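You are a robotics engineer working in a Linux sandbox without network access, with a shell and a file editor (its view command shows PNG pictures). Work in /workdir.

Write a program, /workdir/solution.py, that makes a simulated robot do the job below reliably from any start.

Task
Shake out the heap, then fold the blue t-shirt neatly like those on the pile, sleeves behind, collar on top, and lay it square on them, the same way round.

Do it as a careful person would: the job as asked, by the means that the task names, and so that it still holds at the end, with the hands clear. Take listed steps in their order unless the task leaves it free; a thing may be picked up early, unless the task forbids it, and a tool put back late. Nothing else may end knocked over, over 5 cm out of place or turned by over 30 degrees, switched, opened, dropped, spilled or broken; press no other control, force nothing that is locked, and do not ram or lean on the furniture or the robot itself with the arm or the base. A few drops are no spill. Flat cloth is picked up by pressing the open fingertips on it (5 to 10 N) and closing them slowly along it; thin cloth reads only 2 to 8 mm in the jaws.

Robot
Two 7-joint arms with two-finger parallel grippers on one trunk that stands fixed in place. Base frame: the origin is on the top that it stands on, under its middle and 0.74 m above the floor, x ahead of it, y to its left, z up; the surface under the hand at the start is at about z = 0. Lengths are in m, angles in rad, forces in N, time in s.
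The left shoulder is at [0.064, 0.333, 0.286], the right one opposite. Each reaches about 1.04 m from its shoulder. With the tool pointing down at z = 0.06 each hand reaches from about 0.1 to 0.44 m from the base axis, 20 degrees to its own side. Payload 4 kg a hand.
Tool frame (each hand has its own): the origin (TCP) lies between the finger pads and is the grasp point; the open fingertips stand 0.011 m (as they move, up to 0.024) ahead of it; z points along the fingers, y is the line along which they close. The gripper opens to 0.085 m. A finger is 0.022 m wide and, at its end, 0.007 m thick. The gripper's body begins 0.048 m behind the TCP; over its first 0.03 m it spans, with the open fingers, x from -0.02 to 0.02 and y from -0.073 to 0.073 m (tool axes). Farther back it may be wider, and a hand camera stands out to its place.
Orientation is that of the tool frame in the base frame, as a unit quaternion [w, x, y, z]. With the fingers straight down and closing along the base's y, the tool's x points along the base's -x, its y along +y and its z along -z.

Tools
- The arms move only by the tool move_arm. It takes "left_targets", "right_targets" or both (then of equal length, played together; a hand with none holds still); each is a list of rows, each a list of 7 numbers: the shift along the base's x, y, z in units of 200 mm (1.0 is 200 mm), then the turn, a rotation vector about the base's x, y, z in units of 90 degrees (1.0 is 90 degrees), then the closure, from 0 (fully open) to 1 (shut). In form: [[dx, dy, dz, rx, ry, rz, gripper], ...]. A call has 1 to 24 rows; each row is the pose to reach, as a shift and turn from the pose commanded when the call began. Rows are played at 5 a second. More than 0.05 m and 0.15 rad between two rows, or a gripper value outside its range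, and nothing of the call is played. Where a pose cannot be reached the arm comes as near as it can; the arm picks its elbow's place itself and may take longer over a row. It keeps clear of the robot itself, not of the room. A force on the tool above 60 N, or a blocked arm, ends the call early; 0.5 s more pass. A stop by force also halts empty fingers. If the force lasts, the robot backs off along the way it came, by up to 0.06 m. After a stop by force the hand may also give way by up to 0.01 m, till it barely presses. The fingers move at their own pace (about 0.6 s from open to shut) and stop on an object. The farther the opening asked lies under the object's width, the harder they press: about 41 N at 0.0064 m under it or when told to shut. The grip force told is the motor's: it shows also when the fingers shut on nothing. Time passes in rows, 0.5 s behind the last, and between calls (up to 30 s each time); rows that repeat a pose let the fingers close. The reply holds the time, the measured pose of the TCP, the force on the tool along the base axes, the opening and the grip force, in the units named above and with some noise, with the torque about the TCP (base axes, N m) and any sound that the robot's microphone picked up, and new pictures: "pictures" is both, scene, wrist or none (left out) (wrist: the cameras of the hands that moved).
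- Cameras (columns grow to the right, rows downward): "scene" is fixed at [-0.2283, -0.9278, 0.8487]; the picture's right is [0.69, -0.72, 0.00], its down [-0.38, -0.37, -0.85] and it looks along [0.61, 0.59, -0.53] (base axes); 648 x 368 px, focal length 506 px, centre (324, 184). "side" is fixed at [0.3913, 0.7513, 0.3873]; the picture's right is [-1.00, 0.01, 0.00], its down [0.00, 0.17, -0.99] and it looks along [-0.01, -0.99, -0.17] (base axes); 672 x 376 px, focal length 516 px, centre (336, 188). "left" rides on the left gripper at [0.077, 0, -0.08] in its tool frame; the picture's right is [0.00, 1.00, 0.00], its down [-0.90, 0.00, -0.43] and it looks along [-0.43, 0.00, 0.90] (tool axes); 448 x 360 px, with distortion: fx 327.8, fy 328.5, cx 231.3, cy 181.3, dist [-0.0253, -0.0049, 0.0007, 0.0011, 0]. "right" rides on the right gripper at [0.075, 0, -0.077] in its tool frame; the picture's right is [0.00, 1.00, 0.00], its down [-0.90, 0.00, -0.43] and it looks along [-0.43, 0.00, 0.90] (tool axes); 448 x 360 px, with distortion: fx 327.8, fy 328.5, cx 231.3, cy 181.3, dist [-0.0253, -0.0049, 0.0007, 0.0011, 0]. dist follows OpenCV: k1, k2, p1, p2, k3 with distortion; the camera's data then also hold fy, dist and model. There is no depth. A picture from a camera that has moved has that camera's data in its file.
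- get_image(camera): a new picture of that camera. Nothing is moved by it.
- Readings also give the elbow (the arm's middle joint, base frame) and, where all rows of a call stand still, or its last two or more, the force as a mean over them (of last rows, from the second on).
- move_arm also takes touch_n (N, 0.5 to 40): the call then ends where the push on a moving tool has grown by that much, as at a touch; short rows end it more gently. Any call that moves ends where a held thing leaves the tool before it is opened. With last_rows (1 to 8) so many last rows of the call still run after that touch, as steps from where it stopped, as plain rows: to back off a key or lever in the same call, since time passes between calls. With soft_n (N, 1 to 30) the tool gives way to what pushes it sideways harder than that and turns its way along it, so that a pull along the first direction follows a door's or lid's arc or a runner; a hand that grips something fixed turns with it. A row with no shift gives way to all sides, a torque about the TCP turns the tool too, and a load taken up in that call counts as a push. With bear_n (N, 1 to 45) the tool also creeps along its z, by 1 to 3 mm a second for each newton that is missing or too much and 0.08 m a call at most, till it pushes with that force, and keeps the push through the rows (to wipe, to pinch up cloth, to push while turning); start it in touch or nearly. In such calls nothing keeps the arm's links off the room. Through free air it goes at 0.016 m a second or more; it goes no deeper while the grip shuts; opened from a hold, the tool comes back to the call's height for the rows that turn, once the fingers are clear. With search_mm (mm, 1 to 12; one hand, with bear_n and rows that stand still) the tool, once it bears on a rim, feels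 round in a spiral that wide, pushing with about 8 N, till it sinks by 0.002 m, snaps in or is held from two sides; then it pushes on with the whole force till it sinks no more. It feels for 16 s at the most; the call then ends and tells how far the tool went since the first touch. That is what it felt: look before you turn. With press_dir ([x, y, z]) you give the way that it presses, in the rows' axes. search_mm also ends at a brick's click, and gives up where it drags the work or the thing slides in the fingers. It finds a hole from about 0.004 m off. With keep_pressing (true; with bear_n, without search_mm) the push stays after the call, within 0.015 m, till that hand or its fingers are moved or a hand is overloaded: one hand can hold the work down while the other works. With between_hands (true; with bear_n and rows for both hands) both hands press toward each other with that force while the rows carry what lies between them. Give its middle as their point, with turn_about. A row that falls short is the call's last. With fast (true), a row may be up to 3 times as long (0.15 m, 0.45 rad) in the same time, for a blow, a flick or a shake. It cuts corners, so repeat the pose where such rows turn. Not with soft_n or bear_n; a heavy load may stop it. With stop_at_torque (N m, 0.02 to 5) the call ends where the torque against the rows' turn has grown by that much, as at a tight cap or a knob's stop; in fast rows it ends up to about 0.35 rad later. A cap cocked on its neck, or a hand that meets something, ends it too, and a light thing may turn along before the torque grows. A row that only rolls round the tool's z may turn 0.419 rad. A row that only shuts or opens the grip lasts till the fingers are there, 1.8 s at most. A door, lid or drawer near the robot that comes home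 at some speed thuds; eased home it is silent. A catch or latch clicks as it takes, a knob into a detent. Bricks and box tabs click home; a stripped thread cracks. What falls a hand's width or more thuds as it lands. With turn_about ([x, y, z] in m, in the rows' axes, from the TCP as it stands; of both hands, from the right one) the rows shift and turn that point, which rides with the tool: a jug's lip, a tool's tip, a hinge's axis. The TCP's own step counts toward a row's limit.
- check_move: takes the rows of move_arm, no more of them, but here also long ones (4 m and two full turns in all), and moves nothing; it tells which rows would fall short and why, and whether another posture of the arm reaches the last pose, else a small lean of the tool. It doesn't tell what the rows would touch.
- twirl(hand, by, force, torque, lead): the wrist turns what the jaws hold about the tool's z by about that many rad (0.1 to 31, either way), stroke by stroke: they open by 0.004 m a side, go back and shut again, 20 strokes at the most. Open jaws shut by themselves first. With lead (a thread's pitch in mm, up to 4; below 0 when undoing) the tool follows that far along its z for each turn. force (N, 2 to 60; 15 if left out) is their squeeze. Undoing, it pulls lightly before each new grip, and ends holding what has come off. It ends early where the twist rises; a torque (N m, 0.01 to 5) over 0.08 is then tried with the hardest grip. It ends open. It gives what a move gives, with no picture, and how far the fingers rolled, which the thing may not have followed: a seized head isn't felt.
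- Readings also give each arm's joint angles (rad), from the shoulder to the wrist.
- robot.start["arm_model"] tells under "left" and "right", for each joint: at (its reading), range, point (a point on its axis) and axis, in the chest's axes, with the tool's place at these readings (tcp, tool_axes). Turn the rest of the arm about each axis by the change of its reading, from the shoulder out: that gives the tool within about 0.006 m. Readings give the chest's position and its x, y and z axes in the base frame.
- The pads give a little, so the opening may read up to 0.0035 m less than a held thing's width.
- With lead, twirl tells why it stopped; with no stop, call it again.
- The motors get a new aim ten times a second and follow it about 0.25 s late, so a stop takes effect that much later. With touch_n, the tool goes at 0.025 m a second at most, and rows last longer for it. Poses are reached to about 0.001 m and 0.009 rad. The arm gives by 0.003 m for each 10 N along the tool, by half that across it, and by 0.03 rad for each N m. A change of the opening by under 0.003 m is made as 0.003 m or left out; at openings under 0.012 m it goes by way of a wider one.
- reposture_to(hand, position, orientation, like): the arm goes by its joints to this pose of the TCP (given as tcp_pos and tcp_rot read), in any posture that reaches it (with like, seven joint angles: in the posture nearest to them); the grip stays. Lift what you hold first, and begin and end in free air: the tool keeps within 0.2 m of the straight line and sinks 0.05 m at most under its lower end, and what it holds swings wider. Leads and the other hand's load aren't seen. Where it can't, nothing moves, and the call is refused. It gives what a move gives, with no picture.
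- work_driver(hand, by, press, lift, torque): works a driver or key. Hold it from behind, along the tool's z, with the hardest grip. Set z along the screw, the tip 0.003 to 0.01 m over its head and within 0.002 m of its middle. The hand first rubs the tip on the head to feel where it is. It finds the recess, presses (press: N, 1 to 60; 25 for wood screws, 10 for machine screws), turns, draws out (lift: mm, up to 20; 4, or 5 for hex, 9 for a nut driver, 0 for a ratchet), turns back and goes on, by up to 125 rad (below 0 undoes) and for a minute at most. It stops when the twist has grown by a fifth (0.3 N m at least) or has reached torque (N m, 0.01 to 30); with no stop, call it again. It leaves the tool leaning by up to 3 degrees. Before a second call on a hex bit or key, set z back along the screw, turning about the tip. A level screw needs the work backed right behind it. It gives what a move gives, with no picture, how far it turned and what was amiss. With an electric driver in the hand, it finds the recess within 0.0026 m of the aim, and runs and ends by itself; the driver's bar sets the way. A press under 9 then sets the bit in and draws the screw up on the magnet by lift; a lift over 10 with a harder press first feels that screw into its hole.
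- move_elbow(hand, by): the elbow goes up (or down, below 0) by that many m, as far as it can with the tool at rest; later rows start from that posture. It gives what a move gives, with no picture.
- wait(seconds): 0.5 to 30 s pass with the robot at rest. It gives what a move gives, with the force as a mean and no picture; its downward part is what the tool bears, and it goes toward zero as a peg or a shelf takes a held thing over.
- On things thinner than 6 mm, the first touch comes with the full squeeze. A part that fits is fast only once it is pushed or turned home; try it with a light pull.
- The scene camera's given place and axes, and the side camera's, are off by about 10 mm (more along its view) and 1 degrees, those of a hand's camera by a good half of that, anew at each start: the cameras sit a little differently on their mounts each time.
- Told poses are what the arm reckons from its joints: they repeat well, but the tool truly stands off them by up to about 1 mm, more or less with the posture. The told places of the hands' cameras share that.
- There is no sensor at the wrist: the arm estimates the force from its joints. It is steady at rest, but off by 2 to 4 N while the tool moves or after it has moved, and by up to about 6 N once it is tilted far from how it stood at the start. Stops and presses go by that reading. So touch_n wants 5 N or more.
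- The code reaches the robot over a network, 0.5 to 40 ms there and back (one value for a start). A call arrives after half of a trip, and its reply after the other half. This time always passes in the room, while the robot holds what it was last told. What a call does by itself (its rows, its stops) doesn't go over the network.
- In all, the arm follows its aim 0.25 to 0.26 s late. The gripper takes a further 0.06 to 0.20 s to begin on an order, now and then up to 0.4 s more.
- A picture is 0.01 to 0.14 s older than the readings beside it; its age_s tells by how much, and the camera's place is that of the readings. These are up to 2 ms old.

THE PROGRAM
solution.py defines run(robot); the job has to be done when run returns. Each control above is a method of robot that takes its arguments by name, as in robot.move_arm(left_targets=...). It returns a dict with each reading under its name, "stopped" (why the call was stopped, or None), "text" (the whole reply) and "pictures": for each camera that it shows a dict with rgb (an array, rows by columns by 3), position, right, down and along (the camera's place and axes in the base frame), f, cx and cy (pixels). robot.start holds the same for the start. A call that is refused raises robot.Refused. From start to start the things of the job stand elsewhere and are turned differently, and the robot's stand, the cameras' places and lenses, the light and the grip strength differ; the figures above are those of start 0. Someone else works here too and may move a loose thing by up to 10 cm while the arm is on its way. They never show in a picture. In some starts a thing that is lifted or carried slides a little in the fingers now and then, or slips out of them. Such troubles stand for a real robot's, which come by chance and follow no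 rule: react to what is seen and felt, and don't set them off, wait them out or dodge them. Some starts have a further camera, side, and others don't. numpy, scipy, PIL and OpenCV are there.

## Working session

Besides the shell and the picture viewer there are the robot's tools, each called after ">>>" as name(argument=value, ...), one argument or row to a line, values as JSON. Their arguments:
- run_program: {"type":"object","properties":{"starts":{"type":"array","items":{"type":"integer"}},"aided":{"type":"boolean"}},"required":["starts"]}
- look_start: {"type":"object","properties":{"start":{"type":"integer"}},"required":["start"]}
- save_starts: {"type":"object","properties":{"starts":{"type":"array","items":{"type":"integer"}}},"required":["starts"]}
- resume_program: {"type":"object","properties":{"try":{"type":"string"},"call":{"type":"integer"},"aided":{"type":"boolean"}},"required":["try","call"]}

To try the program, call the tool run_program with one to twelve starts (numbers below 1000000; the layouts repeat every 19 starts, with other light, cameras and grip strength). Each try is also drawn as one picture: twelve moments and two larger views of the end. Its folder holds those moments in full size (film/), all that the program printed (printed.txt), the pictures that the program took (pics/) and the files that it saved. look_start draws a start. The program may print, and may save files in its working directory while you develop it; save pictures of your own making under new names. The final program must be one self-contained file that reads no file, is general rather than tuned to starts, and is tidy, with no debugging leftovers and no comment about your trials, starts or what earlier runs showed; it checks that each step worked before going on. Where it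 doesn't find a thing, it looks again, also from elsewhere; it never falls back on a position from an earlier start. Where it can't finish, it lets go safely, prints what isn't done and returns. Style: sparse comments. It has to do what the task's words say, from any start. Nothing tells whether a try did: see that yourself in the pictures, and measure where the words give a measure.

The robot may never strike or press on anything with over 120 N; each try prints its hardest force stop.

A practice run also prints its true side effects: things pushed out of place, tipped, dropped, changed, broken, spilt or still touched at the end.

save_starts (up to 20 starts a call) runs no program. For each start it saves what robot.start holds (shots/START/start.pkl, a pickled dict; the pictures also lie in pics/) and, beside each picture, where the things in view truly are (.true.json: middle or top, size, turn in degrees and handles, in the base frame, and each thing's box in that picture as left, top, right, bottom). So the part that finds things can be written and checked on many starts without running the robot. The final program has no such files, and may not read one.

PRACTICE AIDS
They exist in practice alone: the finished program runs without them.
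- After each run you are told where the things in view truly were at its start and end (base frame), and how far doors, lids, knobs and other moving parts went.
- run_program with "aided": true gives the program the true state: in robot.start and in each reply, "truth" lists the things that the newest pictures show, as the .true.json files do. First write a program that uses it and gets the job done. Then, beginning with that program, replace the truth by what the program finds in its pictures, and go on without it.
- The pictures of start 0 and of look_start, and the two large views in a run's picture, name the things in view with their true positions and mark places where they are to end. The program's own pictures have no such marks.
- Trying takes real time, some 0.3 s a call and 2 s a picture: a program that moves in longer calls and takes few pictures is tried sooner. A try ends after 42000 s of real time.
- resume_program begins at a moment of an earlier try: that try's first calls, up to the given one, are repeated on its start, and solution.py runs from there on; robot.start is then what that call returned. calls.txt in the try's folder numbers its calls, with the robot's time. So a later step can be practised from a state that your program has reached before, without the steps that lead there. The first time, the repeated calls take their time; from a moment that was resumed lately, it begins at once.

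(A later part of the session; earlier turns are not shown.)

```bash
cd /workdir; cat src/50_job.py
```

```text
# ---------------------------------------------------------------- the job

class Job:
    def __init__(self, robot):
        self.start, self.body = robot.start, Body(robot)
        self.planner, self.eye = self.body.planner, Eye(self.body)
        self.work = self.planner.posts[:2, :2].mean(0) + [0.26, 0]
        self.pile, self.top, self.shirt, self.shape = None, 0.0, None, None
        self.places, self.place, self.posture, self.clutter = [], None, None, []
        self.let_go, self.rounds, self.barred = self.work, 16, []
        self.undone = 'the shirt is not shaken out, folded or stacked'

    # ---- the table

    def find_wall(self):
        """Find the wall behind the table, if need be with the hands' cameras turned elsewhere."""
        pictures, bases = self.start['pictures'], self.planner.posts[:2, :2]
        views = [self.eye.view(pictures[hand], hand) for hand in HANDS]
        fixed = [View(pictures[name], self.eye.gains[name]) for name in pictures if name not in HANDS]
        for _ in range(4):
            wall = find_wall(views, bases) or find_wall(views + fixed, bases)
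            if wall:
                self.planner.wall = wall
                self.planner.choose_rests(self.work)
                return views, fixed
            for hand, arm in self.planner.arms.items():
                pose = self.body.pose[hand]
                self.body.play({hand: pose - np.copysign(0.7, pose[3] - arm.azimuth(pose)) * np.eye(7)[3]}, touch_n=10)
                views.append(self.eye.snap(hand))
        raise GiveUp("the table's far edge is not to be seen")

    def survey(self, views, fixed=()):
        """Look over the table till it shows both the pile and the loose shirt."""
        grid, (normal, offset) = Grid((-0.45, -0.85), (0.85, 0.65), 0.004), self.planner.wall
        near = disc(self.work, 0.33)
        views = views + self.eye.look(near[(near @ normal < offset) & (near[:, 0] > 0.1)])
        table = (grid.xy @ normal < offset) & (length(grid.xy - self.planner.arms['right'].base) < 0.85)
        hints = sum(Shape([view], grid, 0.03).mask for view in fixed) + np.exp(-length(grid.xy - self.work) / 0.2)
        for _ in range(12):
            shape = Shape(views, grid, 0.03, newest=True)
            shape.mask &= table
            self.pile = self.pile or self.fit_pile(shape, 0.55)
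            wanted = ~shrunk(~shape.keep(sum(shape.patches(shape.mask, 0.001)) > 0).mask, 25) * 2 + hints
            if self.pile and shape.without(self.footprint(0.03)).single_out(self.work, 0.006):
                self.shirt = shape.points.mean(0)
                self.note_clutter(shape)
                return
            wanted = wanted * (table & ~shape.seen)
            target = grid.xy.reshape(-1, 2)[cv2.GaussianBlur(wanted, (0, 0), 15).argmax()]
            views += self.eye.look(disc(target, 0.14), most=1)
            table &= (length(grid.xy - target) > 0.07) | Shape(views[-1:], grid, 0.02).seen
        raise GiveUp('the loose shirt is not to be seen' if self.pile else 'the pile is not to be seen')

    def note_clutter(self, shape):
        """Dark things that stand near the work are kept clear of."""
        for patch in shape.patches(shrunk(shape.dark & ~shape.mask, 2), 0.003):
            points = shape.grid.xy[patch]
            points = points[self.room(points) > 0.03]
            if len(points) > 0.6 * patch.sum() and length(points.mean(0) - self.pile.origin) > 0.25:
                post = [*points.mean(0), 0.08, 0.09]
                self.planner.posts = np.vstack([self.planner.posts, post])
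                self.clutter.append(post)

    def footprint(self, margin):
        return self.pile.at(*((PILE_HALF + margin) * [[1, 1], [1, -1], [-1, -1], [-1, 1]]).T)

    def room(self, xy):
        """Distance to what is in the way; the table is trusted only between the things that stand on it."""
        normal, offset = self.planner.wall
        posts = np.vstack([self.planner.posts[:4], *self.clutter])
        known, beside = np.vstack([posts[:3, :2], self.pile.origin]), across(normal)
        return np.min([offset - xy @ normal, (length(xy[..., None, :] - posts[:, :2]) - posts[:, 2]).min(-1),
                       length(np.maximum(np.abs(self.pile.local(xy)) - PILE_HALF, 0)) - 0.012,
                       xy @ normal - (known @ normal).min() + 0.04, xy @ beside - (known @ beside).min() + 0.08,
                       (known @ beside).max() + 0.08 - xy @ beside], 0)

    # ---- the pile

    @staticmethod
    def fit_pile(shape, least):
        """The pile's frame, if its outline shows with the print below the middle."""
        fits = [(*shape.fit(PILE_OUTLINE, around=logo), logo) for logo in shape.prints()]
        frame, share, logo = max(fits, key=lambda fit: fit[1], default=(None, 0, None))
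        if share < least:
            return None
        quarters = np.round(wrap(bearing(frame.origin - logo) - bearing(frame.axis)) / (np.pi / 2))
        return shape.fit(PILE_OUTLINE, frame.moved(0, 0, quarters * np.pi / 2))[0] if quarters else frame

    def measure_pile(self):
        for attempt in range(3):
            centre, first = self.pile.origin, not self.top
            count = 3 if first else 1 + (attempt > 0)
            views = self.eye.look(disc(centre, 0.12), (0.24, 0.32 + 0.05 * attempt), count, count, apart=0.14 * first)
            height = self.eye.learn(views, centre, 0.036, 0.03) if first else self.top - 0.005
            shape = height and Shape(views, Grid.around(centre, 0.25, 0.002), height - 0.006)
            self.pile = shape and self.fit_pile(shape, 0.85)
            if self.pile:
                if first:
                    away = views[0].position[2] - height
                    self.top = self.eye.adjust(away * shape.oversize(PILE_OUTLINE, self.pile)) + 0.005
                return
            self.survey(views)
        raise GiveUp('the pile cannot be measured')

    def choose_places(self):
        """How the hands can lay the shirt on the pile, and where they can fold it, best first."""
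        def lay_cost(posture):
            tracks = stack_tracks(self.pile, self.pile, self.top, *posture)
            lay = self.planner.plan([poses[LAY] for poses in tracks], HANDS[::-1], tries=2)
            return lay.cost + lay.strain + ((posture[0] - 10 * DEG) / 0.4) ** 2 + (posture[1] / 0.25) ** 2

        postures = itertools.product(np.array([10, -15, -40]) * DEG, np.array([10, 20, 30]) * DEG)
        cost, posture = min((lay_cost(posture), posture) for posture in postures)
        self.posture = posture if cost < 30 else None
        self.places, centres = [], self.centres(0.03, 0.14)[:70]
        for turn in np.arange(24) * 15 * DEG:
            best = min([60] + [cost + 8 for cost, _ in self.places]), None
            for centre in centres:
                place = Frame(centre, unit(turn)).moved(0, -BODY_LENGTH / 2)
                best = min(best, (self.place_cost(place, best[0]), place), key=lambda option: option[0])
            if best[1]:
                self.places.append(best)
        if not self.places:
            raise GiveUp('there is no place to fold the shirt from which the hands reach the pile')
        self.places.sort(key=lambda option: option[0])

    def stacking(self, frame):
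        """The tracks that take the strip to the pile, and their hands: both, if both reach it."""
        if self.posture:
            return stack_tracks(frame, self.pile, self.top, *self.posture), HANDS[::-1]
        hand = self.nearest_hand()
        return [lone_track(frame, self.pile, self.top, self.planner.arms[hand].base)], (hand,)

    def nearest_hand(self):
        return min(HANDS, key=lambda hand: length(self.planner.arms[hand].base - self.pile.origin))

    def centres(self, step, clear):
        centres = Grid.around(self.work, 0.36, step).xy.reshape(-1, 2)
        centres = centres[self.room(centres) > clear]
        return centres[length(centres - self.work).argsort()]

    def place_cost(self, place, limit):
        sleeves = np.maximum(np.abs(OPEN_AREA[:, 0]) - BODY_HALF, 0) / 2
        room = (self.room(place.at(*OPEN_AREA.T)) + sleeves).min()
        cost = (max(0.03 - room, 0) / 0.012) ** 2 if room > 0 else np.inf
        steps = [(lambda: self.stacking(place), [1, 4, 5, 6, 9, 12]),
                 (lambda: (hem_tracks(place, place), None), [7, 10, 13, 14]),
                 (lambda: (side_tracks(place, -1), None), [1, 5, 9]),
                 (lambda: (side_tracks(place, 1), None), [1, 5, 9])]
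        for step, frames in steps:
            if cost < limit:
                tracks, hands = step()
                cost += self.planner.sketch([poses[frames] for poses in tracks], hands)[0][0]
        return cost

    def rough(self, tracks):
        mix = blend([1, 5, 7, 9.5, 10, 10.5, 12], len(tracks[0]))
        return self.planner.sketch([mix @ poses for poses in tracks])[0][0]

    # ---- the shirt

    def see_shirt(self, centre, radius, z=0.005, least=1):
        """Look at the loose shirt till all of it has been seen."""
        heights = (0.28, 0.34) if radius < 0.15 else (0.36, 0.44)
        views = self.eye.look(disc(centre, radius), heights, 2, least)
        if least > 1 and radius > 0.15:
            self.eye.learn(views, centre, 0.009, 0.006)
        for left in range(3, -1, -1):
            grid = Grid.around(centre, 0.4, 0.002)
            shape = Shape(views, grid, z)
            seen = shape.seen | grid.fill(self.footprint(0.03))
            if shape.without(self.footprint(0.012)).single_out(centre, 0.006):
                self.shape, self.shirt = shape, shape.points.mean(0)
                unseen = grid.xy[~shrunk(~shape.mask, 2) & ~seen]
                if len(unseen) < 10 or not left:
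                    return shape
                views += self.eye.look(np.vstack([unseen[::5], self.shirt]), most=1)
            else:
                self.survey([])
                centre, views = self.shirt, self.eye.look(disc(self.shirt, 0.2), most=2)
        raise Mishap('the shirt is not to be seen')

    def has_moved(self):
        """Whether the hands' cameras show bare table where the shirt was last seen."""
        inner = shrunk(self.shape.mask, 7)
        shapes = [Shape([self.eye.snap(hand)], self.shape.grid, 0.005) for hand in HANDS]
        bare = np.any([shrunk(shape.seen & ~shape.mask, 5) for shape in shapes], 0)
        return (inner & bare).sum() * self.shape.grid.cell ** 2 > 0.0008

    def best_plan(self, options, hands=None):
        """Plan the first of some pairs of tracks that the arms can follow; tell its number too."""
        plans = []
        for tracks in options:
            plans.append(self.planner.plan(tracks, hands))
            if any(length(plans[-1].paths[:, 1, :3] - pinch).max() < 0.02 for pinch in self.barred):
                plans[-1].strain = np.inf
            if plans[-1].strain < TOLERABLE:
                break
        k = int(np.argmin([plan.strain for plan in plans]))
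        if plans[k].strain > 5 * TOLERABLE:
            raise Unreachable('the hands cannot follow the way that the cloth must go')
        return plans[k], k

    def take(self, plan):
        self.body.travel(plan.part(0))
        if self.has_moved():
            raise Again('the shirt has been moved')
        try:
            self.body.pinch(plan)
            trouble = None if all(map(self.body.holds, plan.hands)) else 'a pinch caught no cloth'
        except Blocked as reason:
            trouble = reason
            self.barred.append(plan.paths[:, 1, :3])
        if trouble:
            self.body.release({hand: (raised(self.body.pose[hand], 0, PINCH), above)
                               for hand, above in plan.part(0).items()})
            raise Again(trouble)

    def carry(self, plan, frames, **options):
        self.body.move(plan.part(frames), **options)
        if not all(map(self.body.holds, plan.hands)):
            raise Mishap('the cloth slipped from a hand')

    def lay(self, plan, frames=LAY):
        self.body.move(plan.part(frames))
        self.body.release(plan.part([-2, -1]))
        self.let_go = plan.paths[:, -1, :2].mean(0)

    def shake(self, plan):
        self.carry(plan, [DIP, TOP, DIP, TOP, TOP], fast=True)

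    def hang(self, pinches, span, drop):
        """Take the cloth at two places, stretch it between the hands, shake it out and lay it down."""
        options, centres, area = [], self.centres(0.04, 0.13), hung_area(span, drop)
        for turn in np.arange(18) * 20 * DEG:
            places = [Frame(centre, unit(turn)).moved(0, -drop / 2) for centre in centres]
            rooms = np.array([self.room(place.at(*area.T)).min() for place in places])
            cramped = (np.maximum(0.035 - rooms, 0) / 0.012) ** 2
            options += [(self.rough(hang_tracks(pinches, places[k], span, drop)) + cramped[k], places[k])
                        for k in np.argsort(0.1 * length(centres - self.work) - rooms)[:5]]
        options = [(cost + min(later + self.rough(hem_tracks(place, final)) for later, final in self.places[:5]), place)
                   for cost, place in sorted(options, key=lambda option: option[0])[:12]]
        places = [place for _, place in sorted(options, key=lambda option: option[0])[:6]]
        places += [place.moved(0, -0.012) for place in places]
        plan, k = self.best_plan(hang_tracks(pinches, place, span, drop) for place in places)
        self.take(plan)
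        self.shirt = places[k].at(0, drop / 2)
        self.carry(plan, slice(RISE.start, TOP))
        stretching = span > length(pinches[0, :2] - pinches[1, :2]) + 0.03
        if self.body.play(plan.part(TOP), **({'touch_n': 8} if stretching else {})):
            taut = length(self.body.pose['left'][:2] - self.body.pose['right'][:2])
            longer = max(drop, 0.34) if taut < 0.33 else drop
            tracks = hang_tracks(pinches, places[k].moved(0, drop - longer), taut - 0.015, longer)
            plan = self.planner.amend(plan, tracks)
            self.carry(plan, TOP)
        self.shake(plan)
        self.lay(plan)

    def hang_by_hem(self, hem):
        """Take the hem's corners, shake the shirt and lay it where it is to be folded."""
        places = sorted(self.places[:8], key=lambda option: option[0] + self.rough(hem_tracks(hem, option[1])))
        plan, k = self.best_plan(hem_tracks(hem, place) for _, place in places[:3])
        self.take(plan)
        self.place = places[k][1]
        self.shirt = self.place.at(0, BODY_LENGTH / 2)
        self.planner.choose_rests(self.shirt)
        self.carry(plan, RISE)
        self.shake(plan)
        self.lay(plan)

    def hang_loose(self, shape, by_sleeves):
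        """Hang the cloth by the first of its grips that the hands reach; failing that, draw it out with one."""
        rooms = self.room(shape.points)
        parts = [shape.points] + [shape.points[rooms > clear] for clear in (0.05, 0.09) if rooms.min() < clear]
        logos = shape.prints() if by_sleeves else []
        for points in (points for points in parts if len(points) > 1000):
            for ends, stretch in loose_grips(points, logos, shape.area > 0.042, self.let_go):
                for flip in (False, True):
                    pinches = end_pinches(shape, ends, flip)
                    chord = pinches[0, :2] - pinches[1, :2]
                    depth = np.abs((shape.points - pinches[0, :2]) @ across(direction(chord))).max()
                    with contextlib.suppress(Unreachable):
                        if stretch:
                            return self.hang(pinches, max(length(chord), SLEEVE_SPAN), SLEEVE_LINE)
                        return self.hang(pinches, length(chord) + 0.004, min(depth + 0.1, 0.34))
        return self.draw_out(shape)

    def draw_out(self, shape):
        """Take the cloth near its rim with one hand and lay it long and loose on the open table."""
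        rim = shape.grid.xy[shrunk(shape.mask, 10) & ~shrunk(shape.mask, 12)][::12]
        places = rim[np.argsort(-self.room(rim) - 0.3 * length(rim - self.shirt))][:12]
        if not len(places):
            raise Mishap('the shirt offers no hold')
        self.lift_loose([make_poses(xy, PRESSED, turn, opening=PINCH) for xy in places for turn in (0, np.pi / 2)])

    def lift_loose(self, pinches, hands=None):
        """Lift the cloth by the first of some pinches that one hand reaches, and put it down again."""
        plan, _ = self.best_plan(([lift_track(pinch)] for pinch in pinches), hands)
        self.take(plan)
        self.carry(plan, [3, 4])
        self.put_down()

    def spread(self):
        """Shake the shirt out till it lies open with its print up; tell its frame."""
        radius, by_hem, loose = 0.12, 0, 0
        while self.rounds:
            self.rounds -= 1
            try:
                shape = self.see_shirt(self.shirt, radius, least=2)
                radius = 0.21
                (frame, whole), (hem, straight) = shape.fit(OPEN_OUTLINE), shape.fit(HEM_OUTLINE)
                upper, shoulders = (frame, 1) if whole > 0.75 else shape.fit(TOP_OUTLINE)
                with contextlib.suppress(Unreachable):
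                    if shoulders > 0.95 and shape.print_centre(upper.at(0, 0.265), 0.05) is None:
                        sleeves = shape.points[np.abs(upper.local(shape.points)[:, 1] - SLEEVE_LINE) < 0.03]
                        self.hang(end_pinches(shape, farthest_ends(sleeves), flip=True), SLEEVE_SPAN, SLEEVE_LINE)
                        by_hem = 0
                        continue
                    if whole > 0.75 and by_hem and (shape.ends(frame, -0.1, 0.1)[0] < 0.03 or by_hem > 1):
                        return frame
                    if straight > 0.78 and (whole > 0.75 or by_hem < 2):
                        self.hang_by_hem(hem)
                        by_hem += 1
                        continue
                if loose % 6 == 5:
                    self.draw_out(shape)
                else:
                    self.hang_loose(shape, by_sleeves=loose % 3 < 2)
                by_hem, loose = 0, loose + 1
            except Again as reason:
                print(f'Looking again: {reason}.')
            except (Mishap, Blocked) as reason:
                by_hem, loose = 0, loose + 1
                self.recover(reason)
        raise GiveUp('the shirt does not come to lie open')

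    def follow(self, frame, outline, least):
        """Find the shirt's frame again after a fold."""
        shape = self.see_shirt(frame.at(0, BODY_LENGTH / 2), 0.2, z=0.008)
        frame, share = shape.fit(outline, frame)
        if share < least:
            frame, share = shape.fit(outline)
        if share < least:
            raise Mishap('the shirt has lost its shape')
        return frame

    def fold_side(self, frame, side):
        """Fold one side behind, sleeve and all; tell the shirt's frame after that."""
        line = FOLDS[side]['line']
        for _ in range(4):
            hem = self.shape.ends(frame, side * line - 0.02, side * line + 0.02)[0]
            try:
                plan, _ = self.best_plan([side_tracks(frame, side, hem, wider=0 if self.posture else -0.002)])
                self.take(plan)
                self.carry(plan, slice(3, 6))
                self.lay(plan, slice(6, -2))
            except Again as reason:
                print(f'Looking again: {reason}.')
            frame = self.follow(frame, LEFT_OUTLINE, 0.7) if side < 0 else self.find_strip(frame)
            edge = self.shape.sides(frame, np.linspace(0.06, 0.33, 19))[side < 0]
            if edge.max() < line + 0.035:
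                return frame
        raise Mishap('a side does not stay folded behind')

    def find_strip(self, frame):
        """The frame of the shirt with both sides folded: on its print, along its edges."""
        shape = self.see_shirt(frame.at(0, BODY_LENGTH / 2), 0.2, z=0.01)
        logo = shape.print_centre(self.shirt, 0.2)
        if logo is None:
            raise Mishap('the print is no longer on top')
        frame = Frame(logo, frame.axis).moved(0, -0.267)
        rows = np.linspace(0.06, 0.32, 14)
        for _ in range(2):
            left, right = shape.sides(frame, rows)
            slope = np.polyfit(rows, np.clip(left, 0, 0.1) - np.clip(right, 0, 0.1), 1)[0] / 2
            frame = frame.moved(0, 0.267, slope).moved(0, -0.267)
        return frame.moved(0, shape.ends(frame, -0.02, 0.02)[1] - COLLAR[0][1])

    def stack(self, frame):
        """Halve the strip and lay it on the pile."""
        self.measure_pile()
        for _ in range(3):
            left, right = self.shape.sides(frame, np.linspace(0.15, 0.32, 10))
            middle = frame.moved(np.median(left - right) / 2, 0)
            try:
                tracks, hands = self.stacking(middle)
                plan, _ = self.best_plan([tracks], hands)
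                plan = self.planner.tuck(plan) if self.posture else plan
                self.take(plan)
                break
            except Again as reason:
                print(f'Looking again: {reason}.')
                frame = self.find_strip(frame)
        else:
            raise Blocked('the strip cannot be taken up')
        self.carry(plan, slice(3, 5))
        self.carry(plan, slice(5, RISE.stop))
        self.lay(plan)

    def faults(self):
        """What is amiss with the shirt on the pile."""
        views = self.eye.look(disc(self.pile.origin, 0.13), (0.3, 0.38), 2, 2)
        shape = Shape(views, Grid.around(self.pile.origin, 0.3, 0.002), self.top + 0.02)
        if not shape.single_out(self.pile.origin, 0.01):
            raise GiveUp('the pile is not to be seen')
        self.shape = shape
        local = self.pile.local(shape.points)
        low, high = np.percentile(local, [0.1, 99.9], axis=0)
        found = {'it is larger than those below': (high - low - PILE_SIZE).max() > 0.021,
                 'it reaches over their edges': (np.maximum(high, -low) - PILE_SIZE / 2).max() > 0.018,
                 'it is not square': shape.area < 0.858 * np.prod(high - low),
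                 'its print is out of place': shape.print_centre(self.pile.at(0, -0.012), 0.02) is None}
        return [fault for fault, present in found.items() if present]

    def take_back(self):
        """Lift the shirt off the pile by its collar and lay it on the table."""
        for z in self.top + np.array([0.004, 0.002, 0]):
            with contextlib.suppress(Again):
                pinch = make_poses(self.pile.at(0, 0.05), z, bearing(across(self.pile.axis)), opening=PINCH)
                self.lift_loose([pinch], (self.nearest_hand(),))
                return
        raise GiveUp('the shirt cannot be taken off the pile again')

    def recover(self, reason):
        """Free the hands for a new start; where the arms were blocked, another place is preferred from now on."""
        print(f'Starting anew: {reason}.')
        if isinstance(reason, Blocked):
            self.places = sorted(((cost + 15 * (place is self.place), place) for cost, place in self.places),
                                 key=lambda option: option[0])
        self.place = None
        self.put_down()

    def put_down(self):
        """Lay what a hand still holds on the open table, and bring both hands up."""
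        body = self.body
        for hand in HANDS:
            if hand in body.pinching and not body.holds(hand):
                body.play({hand: raised(body.pose[hand], 0.002, PINCH)})
        holders = tuple(hand for hand in HANDS if body.holds(hand))
        if holders and min(body.pose[hand][2] for hand in holders) > 0.15:
            try:
                self.lay_loose(holders)
            except Blocked:
                body.play({hand: raised(body.pose[hand], 0.15 - body.pose[hand][2]) for hand in holders}, touch_n=10)
        ends = {hand: (raised(pose, 0.002, PINCH), raised(pose, max(0.13 - pose[2], 0.04), PINCH))
                for hand, pose in body.pose.items() if hand in body.pinching or pose[2] < 0.13}
        if ends:
            body.release(ends)

    def lay_loose(self, holders):
        """Shake hanging cloth and draw it out along the table, so that it lies long and loose."""
        body = self.body
        grips = np.array([body.pose[hand] for hand in holders])
        grips[:, :3] -= grips[:, :3].mean(0)
        ways = [at_height(place.at(0, np.array(way)), np.array([0.42, 0.3, 0.02]))
                for way in ([0.34, 0.25, 0.03], [0.04, 0.13, 0.35], [0.27, 0.22, 0.1]) for _, place in self.places[:2]]
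        plan, k = self.best_plan((grips[:, None] + np.pad(way, ((0, 0), (0, 4))) for way in ways), holders)
        body.play({hand: raised(body.pose[hand], max(0.4 - body.pose[hand][2], 0)) for hand in holders})
        body.travel(plan.part(0))
        self.shirt = ways[k][::2, :2].mean(0)
        body.move({hand: raised(body.pose[hand], np.array([-0.08, 0, -0.08, 0, 0])) for hand in holders}, fast=True)
        body.move(plan.part([1, 2]))

    def do(self):
        self.survey(*self.find_wall())
        self.measure_pile()
        self.choose_places()
        for left in range(3, -1, -1):
            try:
                frame = self.spread()
                self.undone = 'the shirt is not folded or stacked'
                frame = self.fold_side(self.fold_side(frame, -1), 1)
                self.undone = 'the shirt is not stacked'
                self.stack(frame)
                self.undone = 'the shirt on the pile has not been checked'
                faults = self.faults()
                self.undone = faults and 'the shirt lies on the pile, but ' + ' and '.join(faults)
                if not faults or left < 2 or self.rounds < 5:
                    return
                print(f'Folding it anew: {self.undone}.')
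                self.undone = 'the shirt is not neatly folded and stacked'
                self.take_back()
            except (Mishap, Blocked) as reason:
                self.recover(reason)
        raise GiveUp('the folds do not hold')


def run(robot):
    job = Job(robot)
    try:
        job.do()
    except (GiveUp, Mishap, Blocked, robot.Refused) as reason:
        print(f'Stopped: {reason}.')
        with contextlib.suppress(Blocked, robot.Refused):
            job.put_down()
    print(f'Not done: {job.undone}.' if job.undone else 'The shirt lies folded on the pile.')
```

```bash
cd /workdir; cat src/15_cloth.py src/30_eye.py src/dev.py src/wrap.py
```

```text
# ---------------------------------------------------------------- cloth in pictures

@dataclass
class Frame:
    """Coordinates on the table: v runs along the axis, toward the collar, and u to its left."""
    origin: np.ndarray
    axis: np.ndarray

    def at(self, u, v):
        return self.origin + np.multiply.outer(u, across(self.axis)) + np.multiply.outer(v, self.axis)

    def local(self, xy):
        return (xy - self.origin) @ np.array([across(self.axis), self.axis]).T

    def moved(self, u, v, turn=0.0):
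        return Frame(self.at(u, v), unit(bearing(self.axis) + turn))


def detail(image):
    shade = np.log(image.mean(-1) + 8)
    return cv2.GaussianBlur(shade, (0, 0), 0.7) - cv2.GaussianBlur(shade, (0, 0), 7)


def shrunk(mask, cells):
    kernel = cv2.getStructuringElement(cv2.MORPH_ELLIPSE, (2 * cells + 1,) * 2)
    return cv2.erode(mask.astype(np.uint8), kernel) > 0


def cloth_in(image, valid):
    blue = blueness(cv2.GaussianBlur(image, (0, 0), 0.6))
    split = 0.12
    for _ in range(3):
        cloth, rest = blue[valid & (blue > split)], blue[valid & (blue <= split)]
        if min(len(cloth), len(rest)) > 200:
            split = np.clip(0.55 * np.median(cloth) + 0.45 * np.median(rest), 0.05, 0.25)
    return valid & (blue > split)


def peak(scores):
    """The best score of a map and its place, to a part of a cell."""
    _, best, _, (x, y) = cv2.minMaxLoc(scores)
    if not (0 < x < scores.shape[1] - 1 and 0 < y < scores.shape[0] - 1):
        return -1.0, np.array([x, y], float)
    lines = scores[y, x - 1:x + 2], scores[y - 1:y + 2, x]
    return best, np.array([x, y]) + [0.5 * (a - c) / min(a - 2 * b + c, -1e-6) for a, b, c in lines]


class Spots:
    """Spots on the cloth that were found again in several pictures."""

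    def __init__(self, views, centre, z, doubt, reach):
        self.views, self.z, self.trust = list(views), z, 0.0012 / doubt
        grid, half = Grid.around(centre, 0.2, 0.0012), 13
        reach = int(reach / grid.cell)
        layers = [view.from_above(grid, z) for view in views]
        images = [detail(image) for image, _ in layers]
        inner = [shrunk(ndimage.binary_fill_holes(cloth_in(*layer)) & layer[1], half) for layer in layers]
        border = np.pad(np.ones(np.subtract(grid.shape, 2 * (half + reach + 1)), bool), half + reach + 1)
        first = np.argmax([mask.sum() for mask in inner])
        usable = (inner[first] & border).astype(np.uint8)
        corners = cv2.goodFeaturesToTrack(images[first], 50, 0.01, 9, mask=usable, blockSize=9)
        corners = np.zeros((0, 2), int) if corners is None else corners[:, 0].astype(int)
        places, found = np.zeros((len(corners), len(views), 2)), np.zeros((len(corners), len(views)))
        for (k, (x, y)), (j, image) in itertools.product(enumerate(corners), enumerate(images)):
            patch, window = (picture[y - r:y + r + 1, x - r:x + r + 1]
                             for picture, r in ((images[first], half), (image, half + reach)))
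            scores = cv2.matchTemplate(window, patch, cv2.TM_CCOEFF_NORMED)
            score, shift = peak(scores)
            places[k, j] = shift - reach + (x, y)
            rival = cv2.circle(scores, tuple(shift.round().astype(int)), 4, -1.0, -1).max()
            found[k, j] = score > max(0.6, rival + 0.08) and inner[j][int(places[k, j, 1]), int(places[k, j, 0])]
        points = at_height(grid.place(places), z)[found.sum(1) > 1]
        self.found = found[found.sum(1) > 1]
        self.rays = np.stack([direction(points[:, j] - view.position) @ view.axes.T for j, view in enumerate(views)], 1)

    def meet(self, mount):
        """Where the rays to each spot meet, and by how much they miss it and it misses the likely height."""
        origins = np.array([view.correct(mount).position for view in self.views])
        rays = np.einsum('svi,vij->svj', self.rays, np.array([view.axes for view in self.views]))
        normal = self.found[..., None, None] * (np.eye(3) - rays[..., None] * rays[..., None, :])
        level = np.diag([0, 0, self.trust ** 2])
        points = np.linalg.solve(normal.sum(1) + level, (normal @ origins[..., None]).sum(1) + level[:, 2:] * self.z)
        misses = normal @ (points[:, None] - origins[..., None])
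        return points[..., 0], np.append(misses, self.trust * (points[:, 2] - self.z))


def calibrate(bundles, mount):
    """The camera's shift and turn on its mount that make its pictures agree; its place along its view stays."""
    def misses(trial):
        meetings = [spots.meet(np.insert(trial, 2, mount[2])) for spots in bundles]
        parts = [np.arcsinh(miss / 0.0012) / np.sqrt(len(points) + 10) for points, miss in meetings]
        return np.concatenate(parts + [trial / ([0.007] * 2 + [0.015] * 3)])

    return np.insert(optimize.least_squares(misses, np.delete(mount, 2), x_scale=0.005, max_nfev=30).x, 2, mount[2])


def trace(*lines, mirror=True):
    """Points (u, v) along the given lines and their mirror images."""
    points = np.concatenate([np.linspace(a, b, int(length(np.subtract(b, a)) / 0.008) + 1, endpoint=False)
                             for line in lines for a, b in zip(line, line[1:])])
    return np.vstack([points, points * [-1, 1]]) if mirror else points


class Shape:
    """The cloth that some pictures show, laid on the plane at height z."""

    def __init__(self, views, grid, z, newest=False):
        """Cloth is where no picture shows bare table; with `newest`, where the last one to see a place does not."""
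        self.grid = grid
        self.seen, self.marks, bare, bright = np.zeros((4, *grid.shape), bool)
        for view in views:
            image, valid = view.from_above(grid, z)
            blue = cloth_in(image, valid)
            table = valid & ~ndimage.binary_fill_holes(blue)
            self.seen |= valid
            self.marks |= valid & ~table & ~blue & (image[..., 0] > np.median(image[blue, 0] if blue.any() else 0))
            bare = bare & ~(newest & valid) | table
            if table.any():
                bright |= valid & (image.mean(-1) > 0.4 * np.median(image[table]))
        self.mask, self.dark = ndimage.binary_fill_holes(self.seen & ~bare), self.seen & ~bright

    def without(self, polygon):
        """Treat an area as unseen."""
        self.seen = self.seen & ~self.grid.fill(polygon)
        self.mask = self.mask & self.seen
        return self

    def patches(self, mask, least):
        labels, _ = ndimage.label(~shrunk(~shrunk(mask, 2), 2))
        sizes = np.bincount(labels.ravel())[1:] * self.grid.cell ** 2
        return [ndimage.binary_fill_holes(labels == k + 1) for k in np.argsort(-sizes) if sizes[k] > least]

    def keep(self, patch):
        self.mask = self.mask & patch
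        return self

    def single_out(self, near, least):
        """Keep only the patch of cloth that lies most about a place; tell if there is one."""
        patches = self.patches(self.mask, least)
        if patches:
            self.keep(max(patches, key=lambda patch: np.exp(-length(self.grid.xy[patch] - near) / 0.15).sum()))
        return bool(patches)

    @property
    def points(self):
        return self.grid.xy[self.mask]

    @property
    def area(self):
        return self.mask.sum() * self.grid.cell ** 2

    def prints(self):
        """The middles of the bright parts of all prints that show."""
        marks = self.marks & shrunk(self.mask, 3)
        labels, count = ndimage.label(~shrunk(~marks, round(0.012 / self.grid.cell)))
        groups = [self.grid.xy[marks & (labels == k + 1)] for k in range(count)]
        return [np.median(spots, axis=0) for spots in groups if len(spots) * self.grid.cell ** 2 > 0.0003]

    def print_centre(self, near, radius):
        return next((centre for centre in self.prints() if length(centre - near) < radius), None)

    def fit(self, outline, near=None, around=None):
        """The frame in which an outline lies best on the cloth's edge, and the share of it that does."""
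        distance, known = self.grid.distance(self.mask), shrunk(self.seen, 3).astype(np.float32)
        middle = outline.mean(0)
        u, v = (outline - middle).T

        def gaps(pose):
            axis = unit(pose[..., 2:])
            xy = pose[..., None, :2] + u[:, None] * across(axis) + v[:, None] * axis
            return np.abs(self.grid.read(distance, xy)), self.grid.read(known, xy)

        def cost(pose, scale=0.003):
            gap, weight = gaps(pose)
            return (weight * np.log1p((gap / scale) ** 2) + (1 - weight) * 1.5).mean(-1)

        if near is None:
            step, depth = round(0.012 / self.grid.cell), np.hypot(u, v).min()
            centres = self.grid.xy[::step, ::step][np.abs(distance[::step, ::step] + depth - 0.005) < 0.022]
            centres = centres if around is None else centres[length(centres - around) < 0.05]
            seeds = np.array([[*centre, turn] for centre in centres for turn in np.arange(60) * 6 * DEG])
            if not len(seeds):
                return None, 0.0
            costs = cost(seeds, 0.008).reshape(-1, 4, 15).swapaxes(0, 1).reshape(4, -1)
            seeds = seeds.reshape(-1, 4, 15, 3).swapaxes(0, 1).reshape(4, -1, 3)[np.arange(4), costs.argmin(1)]
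        else:
            shifts = itertools.product(*[np.arange(-5, 6) * 0.01] * 2, np.arange(-3, 4) * 4 * DEG)
            seeds = np.array([*near.at(*middle), bearing(near.axis)]) + list(shifts)
            seeds = seeds[[cost(seeds, 0.008).argmin()]]
        simplex = np.vstack([np.zeros(3), np.diag([0.005, 0.005, 0.04])])
        pose = min((optimize.minimize(cost, seed, method='Nelder-Mead', options=dict(initial_simplex=seed + simplex))
                    for seed in seeds), key=lambda result: result.fun).x
        gap, weight = gaps(pose)
        return Frame(pose[:2], unit(pose[2])).moved(*-middle), np.mean(weight * (gap < 0.007)) / max(weight.mean(), 0.8)

    def oversize(self, outline, frame):
        """By what part the cloth looks larger than an outline that lies on its edge."""
        distance = self.grid.distance(self.mask)

        def gaps(change):
            return self.grid.read(distance, frame.moved(*change[:3]).at(*(outline * (1 + change[3])).T))

        return optimize.least_squares(gaps, np.zeros(4), loss='soft_l1', f_scale=0.002, x_scale=[1, 1, 10, 10]).x[3]

    def sides(self, frame, rows):
        """How far the cloth reaches to the left and to the right at each v."""
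        u, v = frame.local(self.points).T
        bands = np.abs(v - np.asarray(rows)[:, None]) < 0.006
        return np.where(bands, u, -1).max(1), np.where(bands, -u, -1).max(1)

    def ends(self, frame, low, high):
        """The least and the greatest v of the cloth between two u."""
        u, v = frame.local(self.points).T
        inside = v[(u > low) & (u < high)]
        return np.percentile(inside, [0.3, 99.7]) if len(inside) else np.zeros(2)


# ---------------------------------------------------------------- looking

class Eye:
    """The right hand's camera."""

    def __init__(self, body):
        self.body, self.mount, self.bundles = body, np.zeros(6), []
        pictures = body.robot.start['pictures']
        self.gains = {name: white_balance(picture) for name, picture in pictures.items()}
        self.lens = View(pictures['right'])
        axes = tool_axes(body.pose['right'])
        self.offset = axes @ (self.lens.position - tool_point(body.pose['right']))
        self.turn = self.lens.axes @ axes.T

    def view(self, picture, hand):
        """A hand's picture, without its fingers, the other arm and both columns."""
        body, second = self.body, other(hand)
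        beside = body.planner.arms[second].body(body.pose[second], np.array(body.reading[second + '_elbow']))[0]
        columns = at_height(body.planner.posts[:2, :2].repeat(3, axis=0), [0.12, 0.2, 0.28] * 2)
        view = View(picture, self.gains[hand]).correct(self.mount * (hand == 'right'))
        return view.hide_fingers().hide_spheres(np.vstack([beside, columns]), np.append(RADII, [0.055] * 6))

    def snap(self, hand='right'):
        return self.view(self.body.robot.get_image(camera=hand)['pictures'][hand], hand)

    def learn(self, views, centre, z, doubt):
        """Refine the camera's mount on cloth at about height z; tell the height found, if any."""
        spots = Spots(views, centre, z, doubt, reach=0.015 if self.bundles else 0.035)
        if len(spots.found) < 10:
            return None
        self.bundles.append(spots)
        return self.adjust()

    def adjust(self, ahead=0.0):
        """Refine the mount, with the camera so much farther along its view; tell the newest spots' height."""
        self.mount = calibrate(self.bundles, self.mount + ahead * np.eye(6)[2])
        return np.median(self.bundles[-1].meet(self.mount)[0][:, 2])

    def vantages(self, target, heights):
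        """Poses within reach from which the target lies ahead of the fingers."""
        planner = self.body.planner
        yaw, pitch, roll, z, aim = (a.ravel() for a in np.meshgrid(
            np.arange(-180, 180, 15) * DEG, (-0.3, -0.1, 0.1, 0.3), (-0.25, 0, 0.25), heights, (0.1, 0.3)))
        poses = np.column_stack([0 * z, 0 * z, z, yaw, pitch, roll, z * 0 + WIDEST])
        ray = np.einsum('nj,nji->ni', at_height(np.column_stack([0 * aim, -aim]), 1.0) @ self.turn, tool_axes(poses))
        camera = tool_point(poses) + self.offset @ tool_axes(poses)
        poses[:, :2] = target - (camera - ray * (camera[:, 2:] / ray[:, 2:]))[:, :2]
        azimuth = planner.arms['right'].azimuth(poses)
        poses[:, 3] = azimuth + wrap(yaw - azimuth)
        strain = planner.together((planner.rest['left'], poses))
        usable = strain < strain.min() + 0.5
        return poses[usable], -direction(ray)[usable, 2]

    def sees(self, poses, points):
        axes = tool_axes(poses)
        camera = tool_point(poses) + self.offset @ axes
        local = (at_height(points, 0.0) - camera[:, None]) @ np.swapaxes(self.turn @ axes, 1, 2)
        x, y = np.moveaxis(local[..., :2] / np.maximum(local[..., 2:], 1e-3), -1, 0)
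        return (np.abs(x) < 0.62) & (y > -0.51) & ((y < 0.06) | (np.abs(x) < 0.19) & (y < 0.4))

    def look(self, points, heights=(0.36, 0.44), most=3, least=1, apart=0.0):
        """Pictures that together show all the points; the last may stand apart, to tell heights."""
        poses, steepness = self.vantages(points.mean(0), heights)
        cameras = tool_point(poses) + self.offset @ tool_axes(poses)
        seen, unseen, views = self.sees(poses, points), np.ones(len(points)), []
        novelty, merit = np.ones(len(poses)), 0.8 * steepness - 0.2 * poses[:, 2]
        for _ in range(most + 2):
            if len(views) == most or len(views) >= least and not unseen.any():
                break
            score = merit + seen @ (unseen + 0.3) / len(points) + 0.3 * novelty
            if apart and len(views) == most - 1:
                score += np.minimum(length((cameras - views[0].position)[:, :2]) / apart, 1)
            k = np.argmax(score - 0.02 * np.abs(poses[:, 3] - self.body.pose['right'][3]))
            novelty = np.minimum(novelty, np.abs(wrap(poses[:, 3] - poses[k, 3])) / 2)
            try:
                self.body.travel({'right': poses[k]})
            except Blocked:
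                merit[np.abs(poses[:, 3] - poses[k, 3]) < 0.6] -= 1
                continue
            views.append(self.snap())
            unseen *= ~seen[k]
        return views


def disc(centre, radius):
    points = Grid.around(centre, radius, radius / 6).xy.reshape(-1, 2) + radius / 12
    return points[length(points - centre) < radius]


import os, time, pickle
SID = int(os.environ.get('SID') or os.getcwd().split('start')[-1].split('_')[0])
np.set_printoptions(precision=3, suppress=True, linewidth=250)
def log(*a): print(*a, file=open('log.txt', 'a'))
class Spy:
    def __init__(s, robot):
        s.robot, s.start, s.Refused, s.t, s.shots, s.last, s.n, s.name = robot, robot.start, robot.Refused, 0, [], robot.start, 0, ''
        s.planner = Planner(robot.start); s.calls = []
    def __getattr__(s, name):
        def call(**kw):
            t = time.time()
            try: r = getattr(s.robot, name)(**kw)
            except s.Refused as e:
                log('REFUSED', name, e); raise
            s.n += 1
            if name == 'get_image':
                s.shots.append(dict(cam=kw['camera'], name=s.name, pic=r['pictures'][kw['camera']], truth=r.get('truth'), read=s.last, n=s.n))
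                pickle.dump(s.shots, open('log.pkl', 'wb')); return r
            if name == 'check_move':
                log('check', r['text']); return r
            s.last = {k: v for k, v in r.items() if k != 'pictures'}
            s.calls.append((name, kw, s.last)); pickle.dump(s.calls, open('calls.pkl', 'wb'))
            rows = len(kw.get('left_targets') or kw.get('right_targets') or [])
            out = []
            for h in HANDS:
                if h + '_targets' in kw or kw.get('hand') == h:
                    out.append('| %s %s F%s w%.4f q%s' % (h[0], np.array(r[h + '_tcp_pos']), np.round(r[h + '_contact_force']).astype(int), r[h + '_grip_width'], np.round(r[h + '_joint angles'], 1)))
            log('#%d t=%.1f %s r%d %.1fs/%.0f' % (s.n, r['time_s'], name[:9], rows, r['time_s'] - s.t, time.time() - t), *[k for k in kw if k in ('fast', 'touch_n')], *out, r['stopped'] or '',
                *[l for l in r['text'].split('\n') if not l.startswith(('left_', 'right_', 'chest', 'time', 'left joints allow', 'right joints allow'))])
            s.t = r['time_s']; return r
        return call
_run = run
DEV = dict(spy=None, action='heap', counts={}, extra=True)
def _wrap(cls, name, before=None, after=None):
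    f = getattr(cls, name)
    def g(self, *a, **k):
        t = time.process_time(); token = before(self, *a, **k) if before else None
        try: out = f(self, *a, **k)
        except Exception as e:
            log('RAISE', name, repr(e)); raise
        if after: after(self, out, token, time.process_time() - t, *a, **k)
        return out
    setattr(cls, name, g)
def _name(n):
    old = DEV['spy'].name; DEV['spy'].name = n; return old
def _action(n):
    DEV['counts'][n] = DEV['counts'].get(n, 0) + 1
    DEV['action'] = n + ('' if DEV['counts'][n] == 1 else '_%d' % DEV['counts'][n]); log('ACTION', DEV['action'])
def _fixed(tag=''):
    spy = DEV['spy']; old = _name(DEV['action'] + tag)
    for cam in ('scene', 'side'):
        if DEV['extra'] and cam in spy.start['pictures']: spy.get_image(camera=cam)
    _name(old)
def _fr(f): return 'None' if f is None else '%s %.1f' % (f.origin, bearing(f.axis) / DEG)
def _truth():
    for t in (DEV['spy'].shots[-1]['truth'] if DEV['spy'].shots else None) or []:
        if t['name'] == 'blue t-shirt': log('LOOK', DEV['spy'].name, t['own_corners'], t['neck'], t['lies_open'], t['top_z'], t['corners'])
_wrap(Job, 'survey', lambda s, *a: _name('survey'), lambda s, o, tok, t, *a: (_name(tok), log('SURVEY cpu %.1f' % t, _fr(s.pile), s.shirt, s.planner.wall, s.clutter)))
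_wrap(Job, 'measure_pile', lambda s: _name('pile2' if s.top else 'pile'), lambda s, o, tok, t: (_name(tok or 'heap'), log('PILE cpu %.1f' % t, _fr(s.pile), s.top, s.eye.mount)))
_wrap(Job, 'choose_places', None, lambda s, o, tok, t: log('PLACES cpu %.1f' % t, np.array(s.posture or 0) / DEG, [('%.1f' % c, _fr(p)) for c, p in s.places[:4]]))
_wrap(Job, 'has_moved', lambda s: _name('chk'), lambda s, o, tok, t: (_name(tok), log('MOVED', o)))
_wrap(Job, 'see_shirt', None, lambda s, o, tok, t, *a, **k: (log('SEEN cpu %.1f' % t, s.shirt, 'area %.4f' % (s.shape.mask.sum() * 4e-6), s.eye.mount), _truth()))
_wrap(Job, 'hang', lambda s, p, span, drop: (_action('s1'), log('HANG', p[:, :2].ravel(), span, drop)), lambda s, o, tok, t, *a: log('HUNG cpu %.1f' % t))
_wrap(Job, 'hang_by_hem', lambda s, *a, **k: _action('s2'))
_wrap(Job, 'fold_side', lambda s, f, side: (_action('side%d' % (side > 0)), log('FRAME', _fr(f))))
_wrap(Job, 'stack', lambda s, f: (_action('end'), log('FRAME', _fr(f))))
_wrap(Job, 'put_down', lambda s: (_fixed('trouble'), _action('down')))
_wrap(Job, 'faults', None, lambda s, o, tok, t: (log('FAULTS', o), _truth(), _fixed()))
_wrap(Job, 'best_plan', None, lambda s, o, tok, t, *a: log('PLAN cpu %.1f' % t, o[1], o[0].hands, 'strain %.1f cost %.1f' % (o[0].strain, o[0].cost)))
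_wrap(Body, 'release', lambda s, e: _fixed('held') if DEV['action'].startswith('end') else None, lambda s, o, tok, t, e: _name(DEV['action']))
_wrap(Job, 'carry', None, lambda s, o, tok, t, plan, frames, **k: _fixed('up') if DEV['action'].startswith('end') and getattr(frames, 'stop', 0) == RISE.stop else None)
_wrap(Shape, 'fit', None, lambda s, o, tok, t, outline, near=None, around=None: log('FIT', [k for k, v in globals().items() if v is outline][0], _fr(o[0]), '%.2f' % o[1]))
_wrap(Job, 'take_back', lambda s: _action('back'))
_wrap(Job, 'draw_out', lambda s, shape: _action('draw'))
def run(robot):
    import traceback
    DEV['spy'] = Spy(robot)
    try: _run(DEV['spy'])
    except Exception: log(traceback.format_exc()); print(traceback.format_exc())

def _leans(p):
    o = np.sign(dot(unit(p.paths[:, 1, 3]), p.paths[:, 1, :2] - p.paths[::-1, 1, :2]))[:, None]
    return np.round((o * p.paths[..., 4])[:, [1, 4, 7, 9, 12]] / DEG).astype(int).tolist()
_wrap(Planner, 'tuck', None, lambda s, o, tok, t, p: log('TUCK', _leans(p), '->', _leans(o), 'strain %.1f -> %.1f' % (p.strain, o.strain)))
```

```bash
cd /workdir; ls runs | tail -30; for r in 025_start842 025_start861 025_start880 024_start747; do echo == $r; grep -n -i -E "block|force on|stopped" runs/$r/log.txt | cut -c1-420 | head -8; done
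```

```text
023_start645
023_start652
023_start664
023_start671
023_start683
023_start690
024_start703
024_start704
024_start705
024_start706
024_start707
024_start708
024_start709
024_start710
024_start711
024_start712
024_start728
024_start747
025_start766
025_start785
025_start804
025_start823
025_start842
025_start861
025_start880
025_start899
025_start918
025_start937
025_start956
025_start975
== 025_start842
89:#57 t=144.9 move_arm r4 2.7s/94 | l [ 0.151 -0.052  0.061] F[-1 -1  1] w0.0408 q[ 1.5  0.7  0.1  1.8  0.2  0.9 -2.6] | r [0.237 0.136 0.062] F[ 2 -1  1] w0.0412 q[ 0.5  0.8 -0.7  2.1 -1.2 -0.1  1.9] stopped in row 3 (right hand): the arm was blocked (upper arm on something outside); the commanded pose is now the measured one the right upper arm leant on something, up to 62 N hardest press of base, trunk or arm so 
92:RAISE hang Again(Blocked('stopped in row 3 (right hand): the arm was blocked (upper arm on something outside); the commanded pose is now the measured one'))
112:#70 t=182.7 move_arm r2 2.3s/172 touch_n | l [0.043 0.144 0.445] F[ 0 -5  0] w0.0075 q[ 1.3 -0.3 -0.2  1.6 -0.   1.8 -0. ] | r [ 0.041 -0.146  0.444] F[3 4 0] w0.0032 q[ 1.7 -0.3 -0.1  1.7  0.1  1.8 -0.1] stopped in row 1 (right hand): the force on the tool changed by as much as was asked; the commanded pose now lies on the row's line, as far along as the tool got hardest press of base, trunk or arm so far: 54 N 
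142:#94 t=233.6 move_arm r2 2.3s/51 touch_n | l [0.041 0.14  0.444] F[ 0 -1  0] w0.0000 q[ 0.9 -0.3 -0.5  1.6 -0.1  1.8  0.2] | r [ 0.041 -0.218  0.444] F[ 2 -1  0] w0.0029 q[ 1.3 -0.3 -0.3  1.7  0.   2.   0. ] stopped in row 2 (left hand): the held thing left the tool; the commanded pose is now the measured one hardest press of base, trunk or arm so far: 54 N stops so far: 1 stopped in row 2 (left hand): the held th
184:RAISE hang Blocked('a pose is out of reach')
223:#162 t=372.8 move_arm r2 2.4s/31 touch_n | l [0.044 0.191 0.443] F[ 0 -6  0] w0.0032 q[ 1.3 -0.3 -0.2  1.7 -0.1  1.9  0.1] | r [ 0.049 -0.194  0.444] F[2 4 2] w0.0040 q[ 1.1 -0.4 -0.1  1.7 -0.2  1.9 -2.5] stopped in row 2 (right hand): the force on the tool changed by as much as was asked; the commanded pose now lies on the row's line, as far along as the tool got hardest press of base, trunk or arm so far: 54 N 
== 025_start861
44:#36 t=89.7 move_arm r4 1.6s/38 | l [ 0.232 -0.262  0.049] F[-3 -4  6] w0.0403 q[ 0.7  1.  -0.6  1.8 -1.1 -0.   2.1] | r [ 0.16  -0.089  0.034] F[ 0 -2  2] w0.0401 q[ 1.1  0.5 -0.   2.5  0.1  0.2 -2.7] stopped in row 4 (left hand): the arm was blocked (upper arm on something outside); the commanded pose is now the measured one the left upper arm leant on something, up to 146 N hardest press of base, trunk or arm so
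45:#37 t=90.3 move_arm r3 0.6s/22 | l [ 0.232 -0.262  0.049] F[-2 -3  6] w0.0403 q[ 0.7  1.  -0.7  1.8 -1.1 -0.   2.1] | r [ 0.16  -0.089  0.033] F[ 0 -2  2] w0.0401 q[ 1.1  0.5 -0.   2.5  0.1  0.2 -2.7] stopped in row 1 (left hand): the arm was blocked (upper arm on something outside); the commanded pose is now the measured one the left upper arm leant on something, up to 64 N hardest press of base, trunk or arm so 
46:#38 t=90.9 move_arm r3 0.6s/20 | l [ 0.229 -0.264  0.053] F[-2 -3  7] w0.0403 q[ 0.7  1.  -0.7  1.8 -1.1 -0.1  2.1] | r [ 0.16  -0.089  0.034] F[ 1 -1  3] w0.0401 q[ 1.1  0.5 -0.   2.5  0.1  0.2 -2.7] stopped in row 1 (left hand): the arm was blocked (upper arm on something outside); the commanded pose is now the measured one the left upper arm leant on something, up to 61 N hardest press of base, trunk or arm so 
47:RAISE hang Again(Blocked('stopped in row 4 (left hand): the arm was blocked (upper arm on something outside); the commanded pose is now the measured one'))
== 025_start880
52:#47 t=102.1 move_arm r4 4.8s/224 | l [0.336 0.242 0.082] F[-1  0  0] w0.0046 q[ 0.   0.7 -1.   2.4  1.3  1.  -0.5] | r [ 0.335 -0.167  0.079] F[-2  0 -1] w0.0035 q[ 0.9  0.4  0.2  2.4  0.9  0.3 -0.1] stopped in row 3 (left hand): the arm was blocked (upper arm on something outside); the commanded pose is now the measured one the left upper arm leant on something, up to 38 N stops so far: 1 stopped in row 3 (left h
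53:RAISE hang Blocked('stopped in row 3 (left hand): the arm was blocked (upper arm on something outside); the commanded pose is now the measured one')
== 024_start747
190:#178 t=382.2 move_arm r2 2.9s/55 touch_n | l [0.042 0.194 0.444] F[1 0 1] w0.0000 q[ 1.6 -0.3 -0.1  1.7  0.   1.9 -0.1] | r [ 0.042 -0.193  0.444] F[-1  1  0] w0.0073 q[ 1.4 -0.3 -0.2  1.7 -0.   1.9 -0. ] stopped in row 2 (left hand): the held thing left the tool; the commanded pose is now the measured one stopped in row 2 (left hand): the held thing left the tool; the commanded pose is now the measured one
434:#336 t=819.7 move_arm r4 1.6s/17 | l [ 0.261 -0.031  0.029] F[0 2 6] w0.0383 q[ 0.4  0.8 -0.4  2.2 -1.1  0.2  2.4] | r [0.209 0.174 0.027] F[-1  0  3] w0.0400 q[ 1.5  0.8  0.3  1.6 -0.4  0.8 -2.4] stopped in row 4 (left hand): the arm was blocked (upper arm on something outside); the commanded pose is now the measured one the left upper arm leant on something, up to 45 N hardest press of base, trunk or arm so far
437:RAISE hang Again(Blocked('stopped in row 4 (left hand): the arm was blocked (upper arm on something outside); the commanded pose is now the measured one'))
455:#352 t=870.4 move_arm r4 1.6s/21 | l [ 0.257 -0.03   0.028] F[0 1 3] w0.0389 q[ 0.4  0.8 -0.4  2.2 -1.2  0.2  2.5] | r [0.206 0.175 0.027] F[-1  1  4] w0.0405 q[ 1.5  0.8  0.4  1.6 -0.4  0.8 -2.3] stopped in row 4 (left hand): the arm was blocked (upper arm on something outside); the commanded pose is now the measured one the left upper arm leant on something, up to 40 N hardest press of base, trunk or arm so far
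458:RAISE hang Again(Blocked('stopped in row 4 (left hand): the arm was blocked (upper arm on something outside); the commanded pose is now the measured one'))
479:#371 t=927.4 move_arm r4 1.6s/22 | l [ 0.256 -0.028  0.028] F[2 0 3] w0.0383 q[ 0.4  0.8 -0.4  2.2 -1.2  0.3  2.5] | r [0.209 0.176 0.027] F[-2  0  5] w0.0400 q[ 1.5  0.8  0.3  1.6 -0.4  0.7 -2.4] stopped in row 4 (left hand): the arm was blocked (upper arm on something outside); the commanded pose is now the measured one the left upper arm leant on something, up to 42 N hardest press of base, trunk or arm so far
482:RAISE hang Again(Blocked('stopped in row 4 (left hand): the arm was blocked (upper arm on something outside); the commanded pose is now the measured one'))
509:#396 t=998.6 move_arm r3 1.6s/34 touch_n | l [0.05  0.132 0.443] F[ 0 -3  2] w0.0019 q[ 1.2 -0.3  0.   1.7 -0.3  1.8 -2.7] | r [ 0.04  -0.127  0.443] F[0 4 0] w0.0049 q[ 1.8 -0.2 -0.   1.6  0.1  1.8  0. ] stopped in row 1 (left hand): the force on the tool changed by as much as was asked; the commanded pose now lies on the row's line, as far along as the tool got hardest press of base, trunk or arm so far: 41 N s
```

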